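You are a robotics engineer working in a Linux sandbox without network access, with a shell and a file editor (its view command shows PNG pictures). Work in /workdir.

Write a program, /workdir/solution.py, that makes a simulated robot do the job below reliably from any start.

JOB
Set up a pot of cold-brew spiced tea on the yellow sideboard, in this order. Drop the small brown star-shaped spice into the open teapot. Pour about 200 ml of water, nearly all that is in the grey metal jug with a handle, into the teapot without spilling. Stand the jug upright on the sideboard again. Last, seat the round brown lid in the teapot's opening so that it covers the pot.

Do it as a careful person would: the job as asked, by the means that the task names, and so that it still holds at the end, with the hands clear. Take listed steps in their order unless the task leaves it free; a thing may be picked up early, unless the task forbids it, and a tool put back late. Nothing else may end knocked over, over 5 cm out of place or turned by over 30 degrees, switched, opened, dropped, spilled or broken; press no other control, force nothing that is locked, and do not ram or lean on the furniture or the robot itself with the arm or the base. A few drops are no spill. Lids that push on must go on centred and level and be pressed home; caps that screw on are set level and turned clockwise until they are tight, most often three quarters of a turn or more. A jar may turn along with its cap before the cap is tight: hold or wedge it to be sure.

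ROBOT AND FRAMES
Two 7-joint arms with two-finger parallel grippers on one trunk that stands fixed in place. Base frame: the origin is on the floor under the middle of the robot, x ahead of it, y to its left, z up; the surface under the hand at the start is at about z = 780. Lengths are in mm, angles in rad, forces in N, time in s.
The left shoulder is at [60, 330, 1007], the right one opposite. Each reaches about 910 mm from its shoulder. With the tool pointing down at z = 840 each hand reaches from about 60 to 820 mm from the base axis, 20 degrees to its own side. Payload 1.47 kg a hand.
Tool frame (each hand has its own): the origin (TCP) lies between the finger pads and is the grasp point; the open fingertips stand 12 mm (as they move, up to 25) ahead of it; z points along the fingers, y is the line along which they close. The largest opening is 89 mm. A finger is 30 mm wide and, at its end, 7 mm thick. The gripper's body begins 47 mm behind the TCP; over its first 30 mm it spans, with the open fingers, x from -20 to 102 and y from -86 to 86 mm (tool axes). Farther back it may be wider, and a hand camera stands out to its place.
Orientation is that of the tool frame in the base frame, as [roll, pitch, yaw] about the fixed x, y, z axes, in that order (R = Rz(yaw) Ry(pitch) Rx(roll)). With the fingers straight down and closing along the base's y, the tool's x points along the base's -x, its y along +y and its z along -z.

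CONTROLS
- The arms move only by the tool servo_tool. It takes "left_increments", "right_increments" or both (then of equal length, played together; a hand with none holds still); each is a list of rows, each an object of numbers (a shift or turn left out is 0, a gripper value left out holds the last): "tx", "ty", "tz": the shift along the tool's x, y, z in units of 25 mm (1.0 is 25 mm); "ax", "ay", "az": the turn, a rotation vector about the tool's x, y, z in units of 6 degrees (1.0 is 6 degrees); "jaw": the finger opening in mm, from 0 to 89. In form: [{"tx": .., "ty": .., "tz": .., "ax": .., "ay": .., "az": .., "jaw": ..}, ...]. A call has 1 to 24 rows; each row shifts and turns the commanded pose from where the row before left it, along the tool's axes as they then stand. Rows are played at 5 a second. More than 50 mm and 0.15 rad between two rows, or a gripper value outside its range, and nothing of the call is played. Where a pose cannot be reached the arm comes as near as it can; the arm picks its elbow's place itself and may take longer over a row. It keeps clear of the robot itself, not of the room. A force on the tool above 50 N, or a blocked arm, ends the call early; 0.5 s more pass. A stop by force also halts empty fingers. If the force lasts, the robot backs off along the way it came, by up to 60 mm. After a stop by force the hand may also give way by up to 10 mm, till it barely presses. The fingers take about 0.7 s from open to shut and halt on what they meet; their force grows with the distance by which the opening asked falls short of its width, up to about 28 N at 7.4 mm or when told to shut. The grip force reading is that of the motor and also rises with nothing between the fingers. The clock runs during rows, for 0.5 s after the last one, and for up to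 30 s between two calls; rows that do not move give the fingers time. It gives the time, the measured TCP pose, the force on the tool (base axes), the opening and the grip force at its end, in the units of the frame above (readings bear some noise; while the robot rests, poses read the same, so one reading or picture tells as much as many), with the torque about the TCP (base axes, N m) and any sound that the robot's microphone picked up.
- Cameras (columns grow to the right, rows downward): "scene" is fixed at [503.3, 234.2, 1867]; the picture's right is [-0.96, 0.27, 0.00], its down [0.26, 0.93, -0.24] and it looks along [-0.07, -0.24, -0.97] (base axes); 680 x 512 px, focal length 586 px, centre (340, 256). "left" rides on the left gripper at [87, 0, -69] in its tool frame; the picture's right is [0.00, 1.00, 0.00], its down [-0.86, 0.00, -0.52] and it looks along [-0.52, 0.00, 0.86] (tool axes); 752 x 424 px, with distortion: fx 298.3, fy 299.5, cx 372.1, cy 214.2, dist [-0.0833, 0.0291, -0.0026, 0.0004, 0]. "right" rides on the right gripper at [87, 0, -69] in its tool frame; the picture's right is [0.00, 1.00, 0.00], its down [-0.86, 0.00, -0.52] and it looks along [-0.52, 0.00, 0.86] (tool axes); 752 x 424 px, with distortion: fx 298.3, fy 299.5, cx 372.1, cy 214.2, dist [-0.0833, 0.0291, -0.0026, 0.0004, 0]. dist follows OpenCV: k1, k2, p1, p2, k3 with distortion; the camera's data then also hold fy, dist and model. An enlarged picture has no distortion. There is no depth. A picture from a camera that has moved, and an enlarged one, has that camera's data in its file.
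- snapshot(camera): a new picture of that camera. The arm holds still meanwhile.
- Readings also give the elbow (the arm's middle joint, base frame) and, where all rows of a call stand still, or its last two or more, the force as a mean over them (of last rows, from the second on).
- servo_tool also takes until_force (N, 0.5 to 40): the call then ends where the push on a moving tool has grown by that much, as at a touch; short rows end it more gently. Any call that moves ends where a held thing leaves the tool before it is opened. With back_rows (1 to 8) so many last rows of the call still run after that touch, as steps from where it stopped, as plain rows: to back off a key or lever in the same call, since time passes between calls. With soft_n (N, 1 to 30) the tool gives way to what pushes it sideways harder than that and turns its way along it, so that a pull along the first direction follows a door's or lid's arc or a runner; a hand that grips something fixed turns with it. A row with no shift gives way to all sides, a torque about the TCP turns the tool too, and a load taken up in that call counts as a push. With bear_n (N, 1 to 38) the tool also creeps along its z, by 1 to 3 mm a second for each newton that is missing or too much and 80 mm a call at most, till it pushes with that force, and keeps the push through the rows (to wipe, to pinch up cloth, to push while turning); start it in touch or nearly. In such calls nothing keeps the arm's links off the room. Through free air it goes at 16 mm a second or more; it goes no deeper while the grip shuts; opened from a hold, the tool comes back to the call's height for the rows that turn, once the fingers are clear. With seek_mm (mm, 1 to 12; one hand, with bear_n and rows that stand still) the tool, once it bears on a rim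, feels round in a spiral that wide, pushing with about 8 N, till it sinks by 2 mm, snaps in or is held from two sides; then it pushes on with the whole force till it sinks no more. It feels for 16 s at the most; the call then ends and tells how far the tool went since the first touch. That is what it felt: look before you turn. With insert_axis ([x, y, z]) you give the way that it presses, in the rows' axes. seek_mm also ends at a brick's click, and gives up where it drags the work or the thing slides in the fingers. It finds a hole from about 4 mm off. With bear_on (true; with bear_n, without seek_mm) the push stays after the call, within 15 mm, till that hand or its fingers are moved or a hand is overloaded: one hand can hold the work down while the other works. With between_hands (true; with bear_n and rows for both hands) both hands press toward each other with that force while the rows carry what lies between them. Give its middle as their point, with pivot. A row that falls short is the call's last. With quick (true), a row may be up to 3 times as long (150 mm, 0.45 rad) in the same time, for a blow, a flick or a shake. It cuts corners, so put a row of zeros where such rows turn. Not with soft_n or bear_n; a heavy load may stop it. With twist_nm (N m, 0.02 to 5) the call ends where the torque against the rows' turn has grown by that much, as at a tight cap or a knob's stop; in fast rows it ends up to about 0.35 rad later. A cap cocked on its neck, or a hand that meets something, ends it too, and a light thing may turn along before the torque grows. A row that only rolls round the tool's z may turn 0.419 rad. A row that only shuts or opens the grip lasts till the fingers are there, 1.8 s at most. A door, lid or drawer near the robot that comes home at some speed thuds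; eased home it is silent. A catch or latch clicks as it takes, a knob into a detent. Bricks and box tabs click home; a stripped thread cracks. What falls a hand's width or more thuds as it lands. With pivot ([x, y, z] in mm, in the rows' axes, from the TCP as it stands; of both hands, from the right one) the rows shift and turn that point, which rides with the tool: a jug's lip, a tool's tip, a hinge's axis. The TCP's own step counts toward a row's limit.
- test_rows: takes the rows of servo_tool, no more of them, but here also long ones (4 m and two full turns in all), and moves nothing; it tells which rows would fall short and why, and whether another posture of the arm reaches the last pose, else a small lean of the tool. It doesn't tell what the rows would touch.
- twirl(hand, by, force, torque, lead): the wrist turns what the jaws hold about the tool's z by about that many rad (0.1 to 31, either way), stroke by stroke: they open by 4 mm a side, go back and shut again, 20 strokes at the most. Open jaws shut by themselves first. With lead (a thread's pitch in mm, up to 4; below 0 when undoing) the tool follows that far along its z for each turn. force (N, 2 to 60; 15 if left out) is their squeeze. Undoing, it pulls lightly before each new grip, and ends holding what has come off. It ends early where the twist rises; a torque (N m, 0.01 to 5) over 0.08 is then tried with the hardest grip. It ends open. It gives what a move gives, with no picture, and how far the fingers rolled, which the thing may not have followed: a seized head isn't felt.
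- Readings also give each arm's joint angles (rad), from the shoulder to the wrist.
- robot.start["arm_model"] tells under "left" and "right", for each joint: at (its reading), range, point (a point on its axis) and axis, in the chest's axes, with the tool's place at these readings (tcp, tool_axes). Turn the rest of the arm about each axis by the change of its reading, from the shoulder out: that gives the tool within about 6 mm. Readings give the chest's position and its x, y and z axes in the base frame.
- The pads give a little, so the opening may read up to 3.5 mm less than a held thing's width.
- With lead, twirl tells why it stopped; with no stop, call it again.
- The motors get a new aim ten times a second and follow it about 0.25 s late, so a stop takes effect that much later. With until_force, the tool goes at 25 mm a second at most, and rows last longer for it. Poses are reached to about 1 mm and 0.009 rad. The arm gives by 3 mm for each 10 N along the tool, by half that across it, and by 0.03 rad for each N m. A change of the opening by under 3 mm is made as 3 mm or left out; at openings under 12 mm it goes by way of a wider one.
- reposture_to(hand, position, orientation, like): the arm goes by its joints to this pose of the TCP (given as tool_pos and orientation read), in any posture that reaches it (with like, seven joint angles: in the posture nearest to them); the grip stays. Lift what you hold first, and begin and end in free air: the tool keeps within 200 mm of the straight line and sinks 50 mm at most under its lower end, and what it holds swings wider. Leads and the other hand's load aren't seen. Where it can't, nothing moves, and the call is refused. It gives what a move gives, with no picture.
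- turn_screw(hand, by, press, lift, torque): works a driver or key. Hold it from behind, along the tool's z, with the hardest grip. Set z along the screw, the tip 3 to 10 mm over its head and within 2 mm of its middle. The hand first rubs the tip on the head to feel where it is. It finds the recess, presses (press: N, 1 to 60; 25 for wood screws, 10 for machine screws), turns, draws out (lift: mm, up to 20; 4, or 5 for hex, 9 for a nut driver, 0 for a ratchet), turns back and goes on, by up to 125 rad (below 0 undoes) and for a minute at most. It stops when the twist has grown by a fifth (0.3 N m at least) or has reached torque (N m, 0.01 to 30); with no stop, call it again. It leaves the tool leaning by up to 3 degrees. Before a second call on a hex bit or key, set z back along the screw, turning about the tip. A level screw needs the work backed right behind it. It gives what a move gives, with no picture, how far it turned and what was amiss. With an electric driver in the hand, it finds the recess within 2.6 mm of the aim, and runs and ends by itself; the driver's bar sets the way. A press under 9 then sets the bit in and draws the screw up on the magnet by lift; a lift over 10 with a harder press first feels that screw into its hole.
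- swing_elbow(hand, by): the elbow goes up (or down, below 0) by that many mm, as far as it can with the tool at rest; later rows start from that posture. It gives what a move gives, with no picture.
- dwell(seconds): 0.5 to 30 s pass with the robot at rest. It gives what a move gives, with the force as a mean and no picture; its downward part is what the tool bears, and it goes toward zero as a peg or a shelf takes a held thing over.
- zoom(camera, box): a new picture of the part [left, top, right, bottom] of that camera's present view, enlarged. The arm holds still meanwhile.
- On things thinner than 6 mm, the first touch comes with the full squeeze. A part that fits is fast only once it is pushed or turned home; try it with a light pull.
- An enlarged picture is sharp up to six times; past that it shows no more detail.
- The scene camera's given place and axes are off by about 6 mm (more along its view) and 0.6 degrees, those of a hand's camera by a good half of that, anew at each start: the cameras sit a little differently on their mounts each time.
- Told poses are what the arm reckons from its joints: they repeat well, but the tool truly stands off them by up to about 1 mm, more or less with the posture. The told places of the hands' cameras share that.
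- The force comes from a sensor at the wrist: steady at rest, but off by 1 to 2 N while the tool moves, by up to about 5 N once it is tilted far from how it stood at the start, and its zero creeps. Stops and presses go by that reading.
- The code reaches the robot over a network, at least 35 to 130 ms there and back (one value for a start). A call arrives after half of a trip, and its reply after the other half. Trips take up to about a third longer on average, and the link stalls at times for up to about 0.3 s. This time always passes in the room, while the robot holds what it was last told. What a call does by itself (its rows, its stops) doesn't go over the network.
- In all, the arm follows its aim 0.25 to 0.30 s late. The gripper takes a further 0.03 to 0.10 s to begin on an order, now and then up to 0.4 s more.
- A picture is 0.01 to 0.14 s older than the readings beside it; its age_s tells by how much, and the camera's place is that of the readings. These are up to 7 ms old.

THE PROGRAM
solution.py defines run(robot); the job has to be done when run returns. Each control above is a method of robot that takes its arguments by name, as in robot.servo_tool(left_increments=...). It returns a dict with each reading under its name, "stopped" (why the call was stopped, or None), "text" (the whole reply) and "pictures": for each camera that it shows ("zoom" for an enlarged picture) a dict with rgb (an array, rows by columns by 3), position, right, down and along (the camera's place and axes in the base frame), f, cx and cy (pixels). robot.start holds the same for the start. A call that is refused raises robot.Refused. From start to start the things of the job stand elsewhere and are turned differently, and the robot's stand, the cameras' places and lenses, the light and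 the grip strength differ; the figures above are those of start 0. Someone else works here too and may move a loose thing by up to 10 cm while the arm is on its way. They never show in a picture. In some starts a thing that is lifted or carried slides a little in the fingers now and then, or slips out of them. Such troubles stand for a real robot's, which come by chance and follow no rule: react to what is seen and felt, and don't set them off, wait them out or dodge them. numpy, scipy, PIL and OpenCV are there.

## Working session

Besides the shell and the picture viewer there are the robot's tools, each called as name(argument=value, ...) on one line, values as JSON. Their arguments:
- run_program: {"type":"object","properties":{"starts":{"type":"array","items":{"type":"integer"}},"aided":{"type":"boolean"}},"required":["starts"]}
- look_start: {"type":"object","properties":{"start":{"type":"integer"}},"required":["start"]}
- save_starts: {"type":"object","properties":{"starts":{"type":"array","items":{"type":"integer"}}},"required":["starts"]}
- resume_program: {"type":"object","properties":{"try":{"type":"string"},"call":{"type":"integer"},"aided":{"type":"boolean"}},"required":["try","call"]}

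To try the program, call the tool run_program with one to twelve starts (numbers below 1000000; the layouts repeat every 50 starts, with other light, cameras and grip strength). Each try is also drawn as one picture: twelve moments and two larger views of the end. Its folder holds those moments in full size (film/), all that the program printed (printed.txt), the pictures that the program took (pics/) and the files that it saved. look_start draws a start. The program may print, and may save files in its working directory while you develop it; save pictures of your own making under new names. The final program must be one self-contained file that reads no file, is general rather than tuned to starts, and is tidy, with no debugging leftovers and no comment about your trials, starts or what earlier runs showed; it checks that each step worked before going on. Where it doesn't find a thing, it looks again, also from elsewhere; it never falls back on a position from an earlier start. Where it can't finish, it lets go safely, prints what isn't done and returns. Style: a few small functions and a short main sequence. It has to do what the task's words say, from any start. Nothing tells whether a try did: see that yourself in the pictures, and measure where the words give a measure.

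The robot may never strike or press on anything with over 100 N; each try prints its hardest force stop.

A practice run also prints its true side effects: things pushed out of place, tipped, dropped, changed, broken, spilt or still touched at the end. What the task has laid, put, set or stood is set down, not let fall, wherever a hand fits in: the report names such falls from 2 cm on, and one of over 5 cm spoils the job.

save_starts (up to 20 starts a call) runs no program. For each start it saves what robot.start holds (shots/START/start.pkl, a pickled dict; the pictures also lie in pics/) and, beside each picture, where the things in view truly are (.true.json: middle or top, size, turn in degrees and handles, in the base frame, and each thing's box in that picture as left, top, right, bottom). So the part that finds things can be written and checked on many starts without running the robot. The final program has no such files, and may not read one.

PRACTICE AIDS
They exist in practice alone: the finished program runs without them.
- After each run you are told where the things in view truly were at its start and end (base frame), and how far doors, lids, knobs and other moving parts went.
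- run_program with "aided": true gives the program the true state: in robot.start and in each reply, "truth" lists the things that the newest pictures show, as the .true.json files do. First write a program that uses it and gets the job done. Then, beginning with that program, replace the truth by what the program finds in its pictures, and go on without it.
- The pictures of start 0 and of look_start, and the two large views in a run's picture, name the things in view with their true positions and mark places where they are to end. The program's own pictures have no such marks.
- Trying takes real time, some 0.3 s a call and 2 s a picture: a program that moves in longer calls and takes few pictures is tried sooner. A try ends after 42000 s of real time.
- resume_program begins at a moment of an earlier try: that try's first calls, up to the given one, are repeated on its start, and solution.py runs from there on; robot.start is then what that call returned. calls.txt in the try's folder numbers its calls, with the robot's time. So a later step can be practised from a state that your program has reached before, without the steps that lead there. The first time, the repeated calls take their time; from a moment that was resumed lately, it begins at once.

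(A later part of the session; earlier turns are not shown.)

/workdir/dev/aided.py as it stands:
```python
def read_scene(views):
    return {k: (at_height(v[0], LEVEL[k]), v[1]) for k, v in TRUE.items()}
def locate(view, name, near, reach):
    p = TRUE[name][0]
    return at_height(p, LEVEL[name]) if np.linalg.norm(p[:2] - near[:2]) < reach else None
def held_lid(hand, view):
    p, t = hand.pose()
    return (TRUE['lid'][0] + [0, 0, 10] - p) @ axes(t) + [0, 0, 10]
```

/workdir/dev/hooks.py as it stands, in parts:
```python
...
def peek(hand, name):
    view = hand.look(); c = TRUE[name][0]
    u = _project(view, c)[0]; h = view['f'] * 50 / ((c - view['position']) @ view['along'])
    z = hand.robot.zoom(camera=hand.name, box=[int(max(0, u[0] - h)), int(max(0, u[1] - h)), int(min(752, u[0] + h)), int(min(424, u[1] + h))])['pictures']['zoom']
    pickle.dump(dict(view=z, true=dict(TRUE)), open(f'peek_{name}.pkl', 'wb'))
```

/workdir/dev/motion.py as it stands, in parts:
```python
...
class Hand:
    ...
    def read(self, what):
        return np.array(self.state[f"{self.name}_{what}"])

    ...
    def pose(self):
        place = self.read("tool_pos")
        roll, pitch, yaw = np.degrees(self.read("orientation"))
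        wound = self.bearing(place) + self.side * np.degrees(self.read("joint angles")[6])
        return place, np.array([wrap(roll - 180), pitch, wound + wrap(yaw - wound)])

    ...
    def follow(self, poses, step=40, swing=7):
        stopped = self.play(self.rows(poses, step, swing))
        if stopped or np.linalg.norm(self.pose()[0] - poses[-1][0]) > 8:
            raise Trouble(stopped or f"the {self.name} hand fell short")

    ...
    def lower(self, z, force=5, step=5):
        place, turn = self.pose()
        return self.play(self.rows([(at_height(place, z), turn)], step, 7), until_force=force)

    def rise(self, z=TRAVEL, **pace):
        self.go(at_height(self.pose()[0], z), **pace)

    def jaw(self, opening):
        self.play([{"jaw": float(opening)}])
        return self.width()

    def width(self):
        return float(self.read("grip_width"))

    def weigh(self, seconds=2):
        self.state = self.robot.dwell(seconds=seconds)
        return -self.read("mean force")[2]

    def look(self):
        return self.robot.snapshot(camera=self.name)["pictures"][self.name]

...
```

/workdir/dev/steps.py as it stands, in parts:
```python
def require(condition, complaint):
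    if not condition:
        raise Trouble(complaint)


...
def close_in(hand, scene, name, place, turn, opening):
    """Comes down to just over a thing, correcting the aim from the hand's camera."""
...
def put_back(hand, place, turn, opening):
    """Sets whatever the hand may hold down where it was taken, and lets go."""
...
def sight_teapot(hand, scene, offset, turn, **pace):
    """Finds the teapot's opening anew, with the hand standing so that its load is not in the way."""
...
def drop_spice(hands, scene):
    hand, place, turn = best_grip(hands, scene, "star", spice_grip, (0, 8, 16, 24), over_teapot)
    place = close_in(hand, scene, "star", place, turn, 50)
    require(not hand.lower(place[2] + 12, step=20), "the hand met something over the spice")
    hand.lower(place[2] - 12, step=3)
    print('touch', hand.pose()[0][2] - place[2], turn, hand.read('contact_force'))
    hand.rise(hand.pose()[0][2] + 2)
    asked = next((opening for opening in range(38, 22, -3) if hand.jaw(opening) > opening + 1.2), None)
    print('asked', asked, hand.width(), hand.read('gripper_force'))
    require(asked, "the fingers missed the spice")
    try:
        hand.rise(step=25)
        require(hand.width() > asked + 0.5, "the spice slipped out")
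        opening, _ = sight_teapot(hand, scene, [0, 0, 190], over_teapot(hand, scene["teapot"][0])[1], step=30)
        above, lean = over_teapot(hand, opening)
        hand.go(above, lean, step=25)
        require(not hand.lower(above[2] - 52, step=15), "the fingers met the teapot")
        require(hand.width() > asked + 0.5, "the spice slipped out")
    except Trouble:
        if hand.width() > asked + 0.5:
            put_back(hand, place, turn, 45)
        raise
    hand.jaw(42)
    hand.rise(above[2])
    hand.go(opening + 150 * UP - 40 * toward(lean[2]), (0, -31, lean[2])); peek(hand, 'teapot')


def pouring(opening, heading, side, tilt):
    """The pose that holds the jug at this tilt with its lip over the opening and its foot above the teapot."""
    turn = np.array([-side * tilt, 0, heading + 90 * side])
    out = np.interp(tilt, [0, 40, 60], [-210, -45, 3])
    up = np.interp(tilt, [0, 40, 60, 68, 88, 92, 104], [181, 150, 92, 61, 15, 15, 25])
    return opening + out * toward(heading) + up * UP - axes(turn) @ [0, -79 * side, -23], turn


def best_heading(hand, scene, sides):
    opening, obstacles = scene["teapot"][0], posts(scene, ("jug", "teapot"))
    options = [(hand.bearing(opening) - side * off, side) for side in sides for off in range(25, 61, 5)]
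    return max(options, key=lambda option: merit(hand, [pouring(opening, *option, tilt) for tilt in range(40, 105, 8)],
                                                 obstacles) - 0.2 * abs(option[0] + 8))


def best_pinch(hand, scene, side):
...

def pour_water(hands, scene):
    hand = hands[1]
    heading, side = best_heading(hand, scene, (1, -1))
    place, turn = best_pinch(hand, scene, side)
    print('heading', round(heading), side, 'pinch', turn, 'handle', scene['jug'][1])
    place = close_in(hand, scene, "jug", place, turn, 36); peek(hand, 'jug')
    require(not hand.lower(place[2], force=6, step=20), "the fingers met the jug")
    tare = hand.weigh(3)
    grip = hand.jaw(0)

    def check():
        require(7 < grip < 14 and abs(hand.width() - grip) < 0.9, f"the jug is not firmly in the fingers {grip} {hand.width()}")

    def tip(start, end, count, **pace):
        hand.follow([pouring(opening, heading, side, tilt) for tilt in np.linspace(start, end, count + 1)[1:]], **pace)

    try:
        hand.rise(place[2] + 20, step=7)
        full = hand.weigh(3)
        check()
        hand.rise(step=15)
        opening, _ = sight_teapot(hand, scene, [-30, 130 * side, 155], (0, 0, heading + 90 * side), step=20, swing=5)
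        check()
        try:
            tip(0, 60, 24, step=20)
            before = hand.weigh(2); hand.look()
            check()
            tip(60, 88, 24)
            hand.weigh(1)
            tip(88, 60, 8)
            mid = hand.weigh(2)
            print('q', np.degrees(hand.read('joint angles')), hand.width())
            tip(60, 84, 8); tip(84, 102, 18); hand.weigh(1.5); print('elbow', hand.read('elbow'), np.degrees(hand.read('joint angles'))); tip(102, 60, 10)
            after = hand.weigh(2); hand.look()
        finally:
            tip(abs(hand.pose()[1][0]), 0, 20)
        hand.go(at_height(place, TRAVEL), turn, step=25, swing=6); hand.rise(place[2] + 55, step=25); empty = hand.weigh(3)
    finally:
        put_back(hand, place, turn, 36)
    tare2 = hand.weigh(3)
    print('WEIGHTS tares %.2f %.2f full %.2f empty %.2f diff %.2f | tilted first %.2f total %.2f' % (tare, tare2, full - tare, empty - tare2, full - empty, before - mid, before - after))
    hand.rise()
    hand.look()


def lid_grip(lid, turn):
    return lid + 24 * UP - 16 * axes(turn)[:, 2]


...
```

View /tmp/a.png

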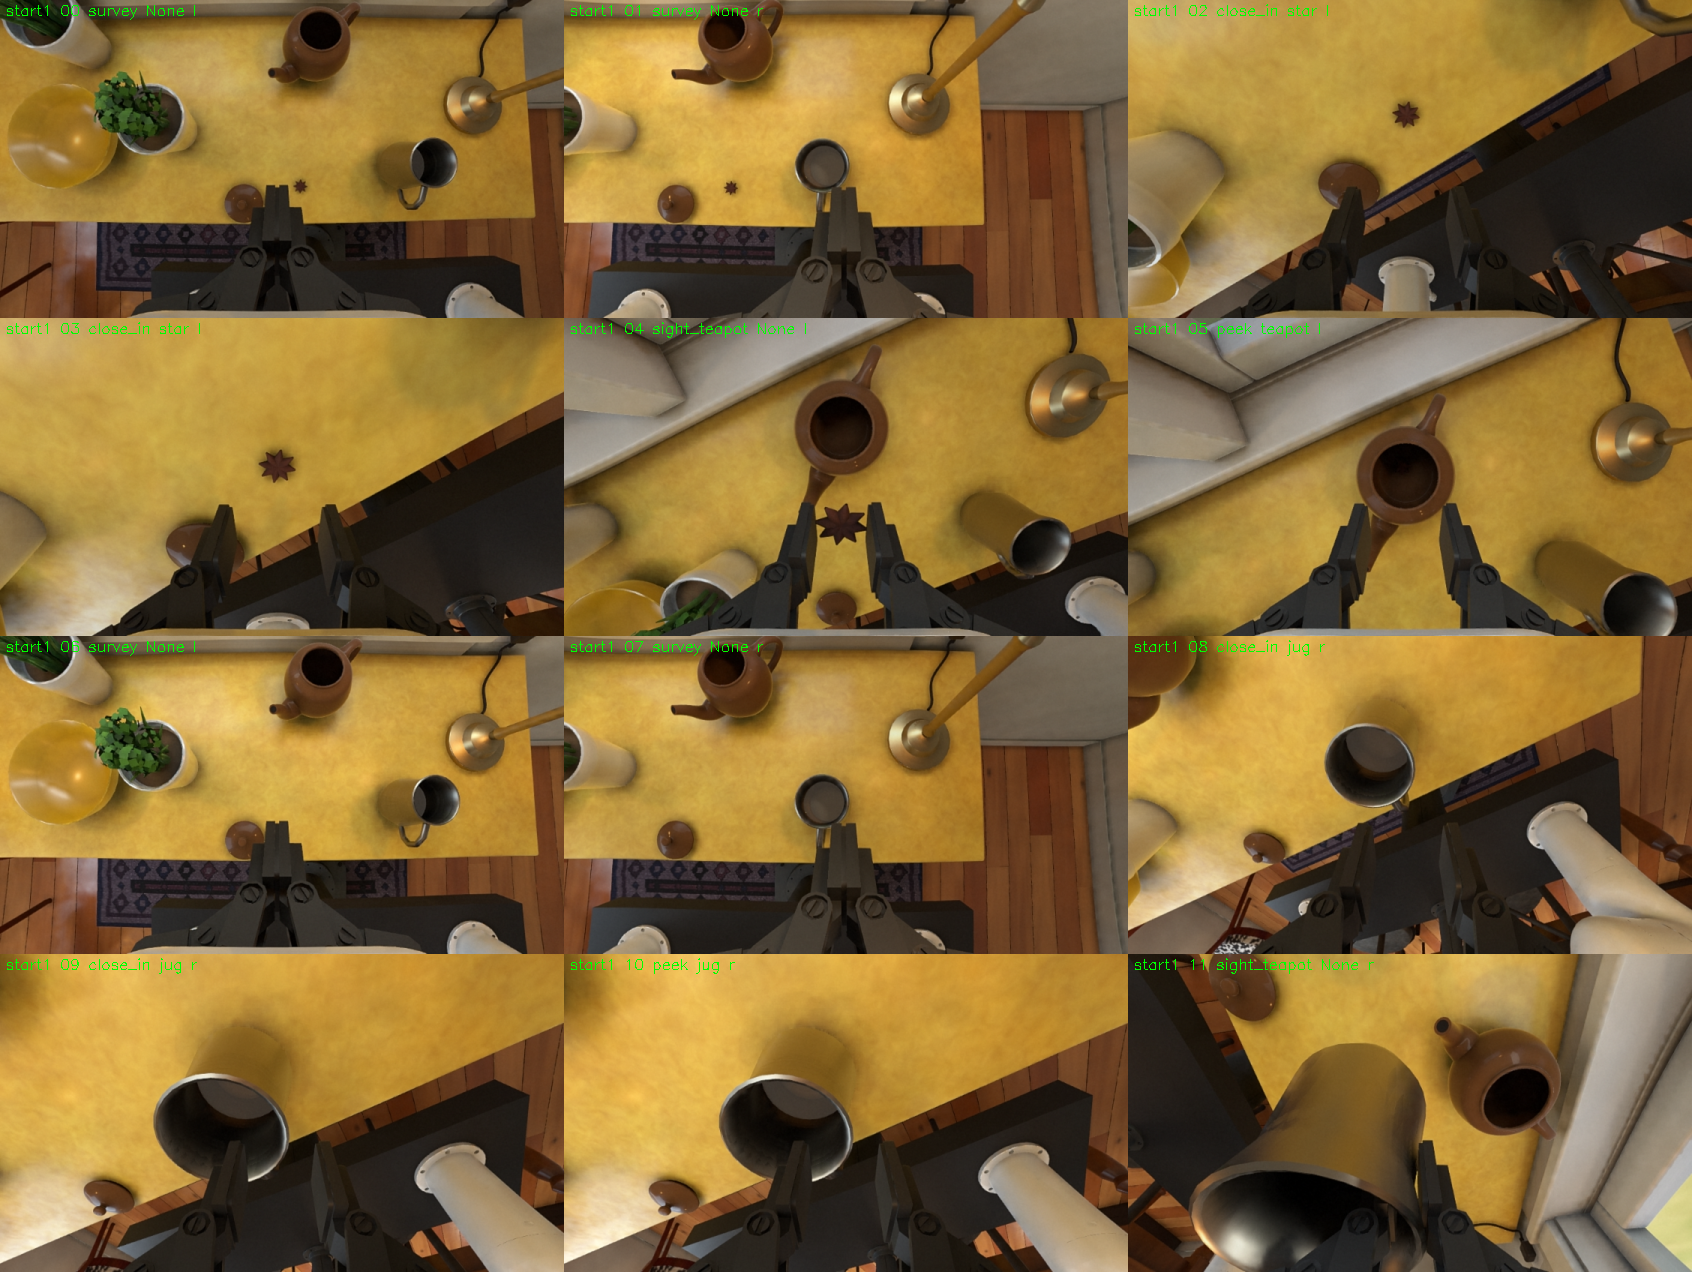

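View /tmp/b.png

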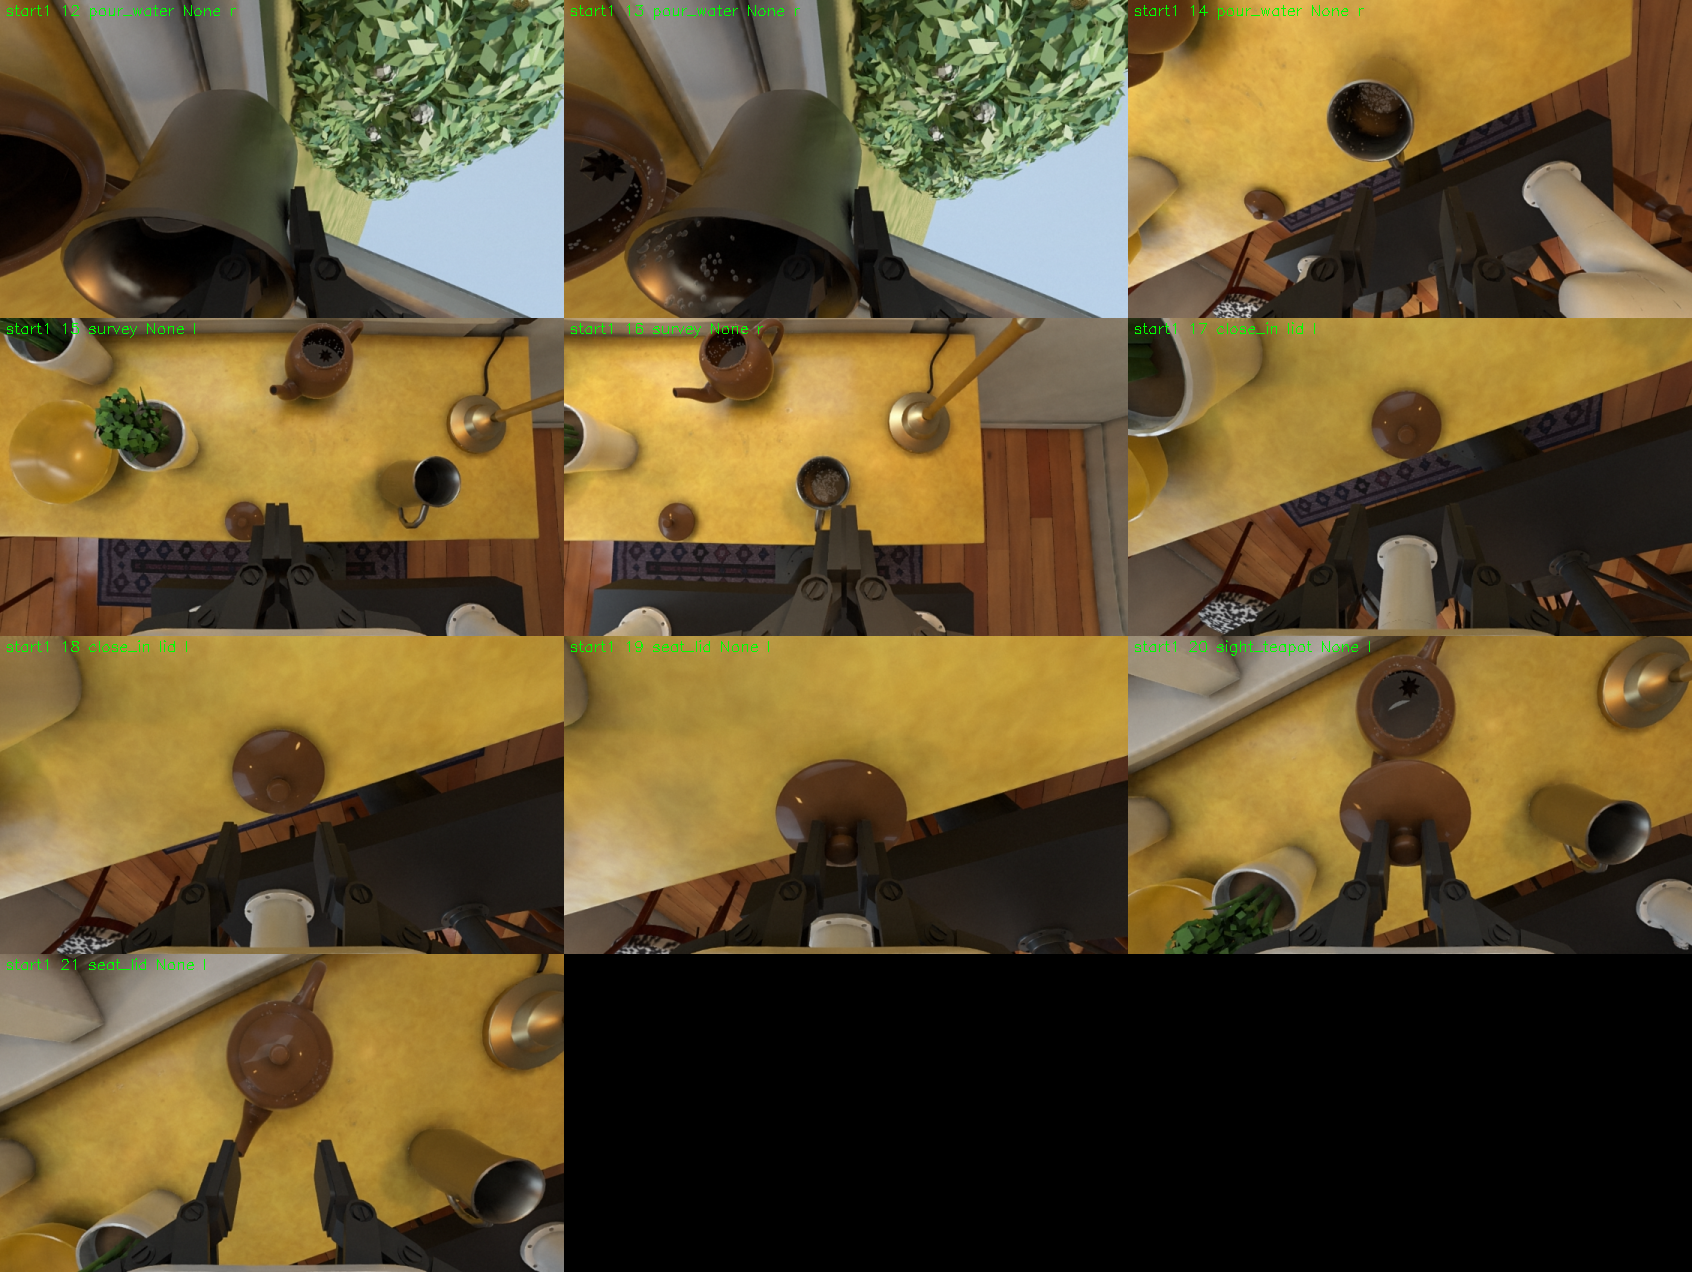

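```bash
cd /workdir && for s in 0 ; do grep -h "held\|truth" runs/012_start$s/printed.txt; done; for s in 1 2 3 5 6 8; do echo == $s; cat runs/026_start$s/printed.txt | cut -c1-220; done
```

```text
   [truth] star [ 292. -200.  786.] -> [ 573.  -11. 1059.] yaw 127.0 -24.0 tilt 28 t 50.0
   [truth] star [ 573.  -11. 1059.] -> [622. -12. 793.] yaw -24.0 73.0 tilt 174 t 62.6
   [truth] jug [344.  -59.6 921. ] -> [ 346.6  -57.5 1081. ] yaw -85.0 -89.0 tilt 0 t 95.6
   [truth] jug [ 346.6  -57.5 1081. ] -> [ 456.7   77.3 1075. ] yaw -89.0 -72.0 tilt 0 t 98.4
   [truth] jug [ 456.7   77.3 1075. ] -> [ 704.5   11.4 1061. ] yaw -72.0 -84.0 tilt 60 t 104.2
   [truth] jug [ 704.5   11.4 1061. ] -> [ 683.1   15.7 1060. ] yaw -84.0 -105.0 tilt 104 t 121.8
   [truth] jug [ 683.1   15.7 1060. ] -> [ 344.6  -56.5 1081. ] yaw -105.0 -89.0 tilt 1 t 131.1
   [truth] star [623. -13. 793.] -> [623. -12. 816.] yaw 72.0 71.0 tilt 179 t 131.1
   [truth] jug [ 344.6  -56.5 1081. ] -> [345.2 -56.5 921. ] yaw -89.0 -88.0 tilt 0 t 146.5
   [truth] lid [385. 136. 790.] -> [ 384.  136. 1021.] yaw -70.0 -68.0 tilt 0 t 176.8
   [truth] lid [ 384.  136. 1021.] -> [ 528.   67. 1033.] yaw -68.0 -53.0 tilt 20 t 178.6
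   [truth] lid [ 528.   67. 1033.] -> [618.  18. 899.] yaw -53.0 -51.0 tilt 0 t 187.6
== 1
touch -2.7999999999999545 (0, 0, np.float64(-36.431140166698604)) [-0.2  0.7  0.7]
asked 29 30.9 3.5
   [held] star [ 0.9  0.  19.9] tilt 20 turn [ -0.1 -19.9] w 30.9 t 48.8
   [truth] star [ 614.   90. 1060.] -> [684.  67. 794.] yaw -35.0 -115.0 tilt 0 t 58.0
heading -7 1 pinch (0, 0, np.float64(-28.500000000000007)) handle 174.0
   [held] jug [-19.7 -29.7  47.4] tilt 1 turn [-0.5 -0.6] w 11.1 t 103.0
   [held] jug [-19.2 -29.9  47.6] tilt 59 turn [-59.5   0.3] w 11.1 t 111.9
q [ 14.4  40.6  37.5  73.8 -89.   55.1  -0.2] 11.1
elbow [ 249.  -195.9 1193.9] [  30.8   41.4   20.6   96.6 -134.1   83.    48.5]
   [held] jug [-20.  -29.5  48.2] tilt 60 turn [-60.   -0.4] w 11.1 t 137.5
   [truth] star [684.  67. 794.] -> [701.  47. 815.] yaw -115.0 -152.0 tilt 1 t 137.5
put back True [-0.8  0.5  0. ] [ 0.4  0.1 -3.3]
WEIGHTS tares 0.06 0.19 full 7.00 empty 4.28 diff 2.59 | tilted first 1.66 total 2.00
   [truth] jug [ 751.8   61.5 1069. ] -> [ 420.1 -118.1  921. ] yaw -87.0 170.0 tilt 0 t 161.9
width 19.5 left (0, 0, np.float64(-20.839786509197815))
   [held] lid [ 0.4 -0.1 39.5] tilt 0 turn [ 0.1 -0.1] w 19.5 t 188.3
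   [held] lid [-3.1 -0.3 38.8] tilt 20 turn [ -0.2 -19.9] w 19.5 t 193.2
lid in hand [ 0.3 -0.3 39.4] 20
seat -0.39999999999997726 [-0.7  0.   0.1]
   [truth] lid [ 572.  109. 1032.] -> [667.  68. 899.] yaw -152.0 -154.0 tilt 0 t 204.0
== 2
touch -3.2000000000000455 (0, 0, np.float64(27.198265670471773)) [-0.4  0.   0.6]
asked 26 28.9 7.4
   [held] star [ 0.5 -0.5 18.6] tilt 20 turn [  0.2 -20.2] w 28.5 t 48.8
   [truth] star [ 544.   58. 1061.] -> [597. 119. 794.] yaw -166.0 -154.0 tilt 0 t 56.6
heading -6 1 pinch (0, 0, np.float64(-25.499999999999996)) handle 177.0
   [held] jug [-18.9 -26.6  55.4] tilt 3 turn [-0.2 -0.6] w 10.9 t 98.5
   [held] jug [-18.8 -27.1  55.3] tilt 62 turn [-59.4   0.7] w 10.9 t 107.7
q [ 18.2  30.9  36.3  86.7 -86.4  57.9   8. ] 10.9
elbow [ 220.  -186.8 1214. ] [  36.4   36.5   22.6  105.3 -128.3   90.1   49.9]
   [truth] star [597. 119. 794.] -> [569. 128. 816.] yaw -154.0 -162.0 tilt 1 t 133.3
put back True [1.5 0.1 9.1] [-0.3 -0.1 -3.3]
WEIGHTS tares -0.16 -0.21 full 7.02 empty 4.59 diff 2.48 | tilted first 1.84 total 2.24
   [truth] jug [ 681.4   87.4 1068. ] -> [ 382.4 -165.6  921. ] yaw -86.0 176.0 tilt 0 t 157.1
width 19.5 left (0, 0, np.float64(-21.900514669066308))
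   [held] lid [ 0.2  0.2 40.3] tilt 0 turn [0.1 0. ] w 19.5 t 182.3
   [held] lid [-2.9  0.4 39.5] tilt 20 turn [  0.  -20.2] w 19.5 t 188.6
lid in hand [ 0.5  0.4 40.1] 20
seat 0.6000000000000227 [-0.4  0.1  0.8]
   [truth] lid [ 496.  134. 1034.] -> [590.  93. 899.] yaw 150.0 151.0 tilt 0 t 199.2
== 3
touch -1.0950460575194256 (0, 8, np.float64(144.3749717639634)) [-0.5 -0.2  2. ]
asked 26 29.3 7.4
   [held] star [ 4.   0.1 21.6] tilt 28 turn [  0.3 -20.2] w 29.3 t 53.7
   [truth] star [ 469.   35. 1059.] -> [495.  91. 793.] yaw 69.0 51.0 tilt 174 t 61.7
heading -8 1 pinch (0, 0, np.float64(29.500000000000007)) handle 7.0
   [held] jug [ 18.1 -27.9  54.8] tilt 2 turn [ 0.3 -0.1] w 11.2 t 102.2
   [held] jug [ 18.5 -26.8  62.6] tilt 64 turn [-60.    0.4] w 10.4 t 111.6
q [ 35.   14.1  16.5 104.5 -76.8  53.4  14.4] 10.1
elbow [ 161.  -184.1 1246.1] [  51.5   26.6   12.7  118.2 -115.5   93.    54.8]
   [truth] star [495.  91. 793.] -> [491. 103. 816.] yaw 51.0 55.0 tilt 179 t 137.8
put back True [-1.   0.5 17. ] [ 0.1  0.1 -4.3]
WEIGHTS tares 0.05 0.31 full 7.17 empty 4.45 diff 2.46 | tilted first 2.06 total 2.27
   [truth] jug [ 607.1   51.5 1065. ] -> [470.3 -87.1 921. ] yaw 73.0 15.0 tilt 0 t 159.9
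width 19.6 left (0, 8, np.float64(-133.5402525982576))
   [held] lid [ 3.1  0.7 40.2] tilt 0 turn [-0.1  8. ] w 19.6 t 191.7
   [held] lid [-2.3  0.5 39.4] tilt 28 turn [  0.2 -20.4] w 19.6 t 198.2
lid in hand [ 1.2  0.5 40. ] 28
seat 0.05571090013484081 [-0.3  0.3  0.5]
   [truth] lid [ 421.  121. 1033.] -> [508.  69. 899.] yaw 107.0 -39.0 tilt 0 t 214.3
== 5
touch -0.3874969546889133 (0, 24, np.float64(-18.14542634595425)) [0.4 0.2 0.1]
asked 29 30.9 6.3
   [held] star [11.   0.9 21.5] tilt 44 turn [  0.  -20.1] w 30.4 t 46.2
   [truth] star [ 386.   -1. 1062.] -> [433.  62. 794.] yaw 93.0 71.0 tilt 0 t 53.6
heading -10 1 pinch (0, 0, np.float64(-15.499999999999993)) handle -173.0
   [held] jug [-19.5 -29.4  48.5] tilt 1 turn [-0.2 -0.7] w 11.1 t 92.0
   [held] jug [-20.4 -30.   47.5] tilt 59 turn [-59.8   0.5] w 11.1 t 100.8
q [-32.7 -20.3  80.5 124.4 -54.3  39.2  10.5] 11.1
elbow [ -77.  -141.  1191.7] [-41.5 -48.1 106.2 131.1 -78.6  57.4  59.4]
   [held] jug [-18.3 -29.1  45.4] tilt 59 turn [-60.3   0.2] w 10.7 t 126.6
   [truth] star [433.  62. 794.] -> [425.  69. 816.] yaw 71.0 56.0 tilt 1 t 126.6
put back True [ 0.3  0.5 17. ] [ 0.1  0.2 -3.5]
WEIGHTS tares 0.18 0.22 full 7.14 empty 4.62 diff 2.48 | tilted first 1.70 total 2.21
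   [truth] jug [ 500.8   23.5 1071. ] -> [ 340.9 -125.6  921. ] yaw -87.0 -159.0 tilt 0 t 149.2
width 19.5 left (0, 16, np.float64(-126.43523378374283))
   [held] lid [ 7.  -0.1 39.1] tilt 0 turn [ 0.4 15.7] w 19.5 t 175.5
   [held] lid [ 1.5 -0.5 38.5] tilt 36 turn [  0.  -20.2] w 19.5 t 181.3
lid in hand [ 4.9 -0.5 39.1] 36
seat 0.21981286498692043 [0.9 0.  1. ]
   [truth] lid [ 344.   96. 1035.] -> [417.  35. 899.] yaw 180.0 28.0 tilt 0 t 196.9
== 6
touch -3.5 (0, 0, np.float64(-19.38353900267932)) [0.  0.4 0.6]
asked 29 31.3 2.9
   [held] star [ 0.6  0.4 19. ] tilt 20 turn [  0.1 -19.9] w 31.3 t 46.2
   [truth] star [ 550. -101. 1061.] -> [ 621. -146.  794.] yaw -4.0 -13.0 tilt 0 t 54.0
heading -10 1 pinch (0, 0, np.float64(20.499999999999993)) handle -2.0
   [held] jug [ 19.3 -30.1  48. ] tilt 0 turn [-0.1 -0.3] w 11.2 t 93.7
   [held] jug [ 18.7 -29.6  48.5] tilt 59 turn [-59.7   0.1] w 11.2 t 103.5
q [  2.8   4.   18.6 117.5 -86.   27.8  11. ] 11.2
elbow [ 170.1 -282.2 1278.9] [  14.1   14.1   22.6  137.7 -136.5   85.    65.8]
   [truth] star [ 621. -146.  794.] -> [ 612. -174.  816.] yaw -13.0 0.0 tilt 1 t 129.1
put back True [-0.2  0.3  0.7] [ 0.   0.5 -3.1]
WEIGHTS tares 0.05 0.08 full 7.09 empty 5.01 diff 2.05 | tilted first 1.53 total 2.10
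   [truth] jug [ 676.3 -158.2 1069. ] -> [ 326.6 -178.6  921. ] yaw 71.0 4.0 tilt 0 t 152.8
width 19.7 right (0, 0, np.float64(-78.5858525272518))
   [held] lid [-0.4  0.3 39.7] tilt 0 turn [ 0.  -0.2] w 19.7 t 180.9
   [held] lid [-4.2  0.3 38.4] tilt 20 turn [ -0.2 -20.2] w 19.7 t 186.9
lid in hand [-0.8  0.3 39. ] 20
seat -0.20000000000004547 [-0.1 -0.3  0. ]
   [truth] lid [ 496. -174. 1033.] -> [ 593. -138.  899.] yaw -66.0 -66.0 tilt 0 t 196.1
== 8
touch -2.3999999999999773 (0, 0, np.float64(11.092157864849245)) [-0.3 -0.4  0.9]
asked 29 31.2 3.1
   [held] star [-0.5 -0.4 19.9] tilt 20 turn [  0.  -19.9] w 31.2 t 49.9
   [truth] star [ 556.   64. 1059.] -> [621. 120. 793.] yaw -54.0 -45.0 tilt 174 t 58.2
heading -7 1 pinch (0, 0, np.float64(102.50000000000003)) handle 80.0
   [held] jug [ 18.3 -30.4  48.9] tilt 1 turn [-0.1  0.1] w 11.2 t 104.1
   [held] jug [ 18.3 -30.1  48.1] tilt 59 turn [-59.6   0.1] w 11.2 t 113.0
q [ 58.9  30.3 -20.8  84.7 -59.   38.4   0.1] 11.2
elbow [ 111.2  -98.9 1188.2] [  86.    44.6  -40.6   99.2 -103.3   61.5   59.5]
   [truth] star [621. 120. 793.] -> [622. 123. 816.] yaw -45.0 -47.0 tilt 179 t 139.9
put back True [ 1.  -0.4  0.6] [-1.2 -0.6 -2.4]
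WEIGHTS tares -0.17 -0.07 full 6.97 empty 4.57 diff 2.30 | tilted first 1.73 total 2.27
   [truth] jug [ 684.1   86.5 1069. ] -> [ 288.1 -282.3  921. ] yaw 73.0 83.0 tilt 0 t 163.8
width 19.6 left (0, 0, np.float64(-47.796328731871235))
   [held] lid [ 0.   0.1 40.3] tilt 0 turn [-0.1  0. ] w 19.6 t 193.1
   [held] lid [-4.1 -0.4 39.5] tilt 20 turn [ -0.3 -20.3] w 19.6 t 197.5
lid in hand [-0.6 -0.4 40.2] 20
seat 0.10000000000002274 [0.2 0.2 0.5]
   [truth] lid [ 506.  140. 1031.] -> [603. 100. 899.] yaw -90.0 -89.0 tilt 0 t 206.5
```

```bash
cd /workdir && python - <<'E'
import re
s=open('dev/steps.py').read()
a=s.index('def pour_water'); b=s.index('def lid_grip')
new='''def pour_water(hands, scene):
    hand = hands[1]
    heading, side = best_heading(hand, scene, (1, -1))
    place, turn = best_pinch(hand, scene, side)
    print('heading', round(heading), side, 'pinch', turn, 'handle', scene['jug'][1])
    place = close_in(hand, scene, "jug", place, turn, 36)
    require(not hand.lower(place[2], force=6, step=20), "the fingers met the jug")
    grip = hand.jaw(0)

    def check():
        require(7 < grip < 14 and abs(hand.width() - grip) < 1.5, f"the jug is not firmly in the fingers {grip} {hand.width()}")

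    def tip(start, end, count, **pace):
        hand.follow([pouring(opening, heading, side, tilt) for tilt in np.linspace(start, end, count + 1)[1:]], **pace)

    try:
        hand.rise(place[2] + 20, step=7)
        hand.weigh(1); hand.look()
        check()
        hand.rise(step=15)
        opening, _ = sight_teapot(hand, scene, [-30, 130 * side, 155], (0, 0, heading + 90 * side), step=20, swing=5)
        check()
        try:
            tip(0, 55, 22, step=20); hand.look(); tip(55, 60, 2)
            before = hand.weigh(2); hand.look()
            check()
            tip(60, 92, 24)
            hand.weigh(1.5)
            tip(92, 60, 8)
            after = hand.weigh(2); hand.look()
        finally:
            tip(abs(hand.pose()[1][0]), 0, 20)
    finally:
        put_back(hand, place, turn, 36)
    print('POURED %.2f' % (before - after))
    hand.rise()
    hand.look()


'''
s=s[:a]+new+s[b:]
s=s.replace("; peek(hand, 'teapot')","; hand.look()")
open('dev/steps.py','w').write(s)
E
cat dev/motion.py dev/steps.py dev/hooks.py dev/aided.py > solution.py; python -c "import ast;ast.parse(open('solution.py').read())"; df -h /workdir | tail -1; du -sh runs/026_start1
```

```text
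/dev/vda        252G  2.0G   80G   3% /
37M	runs/026_start1
```

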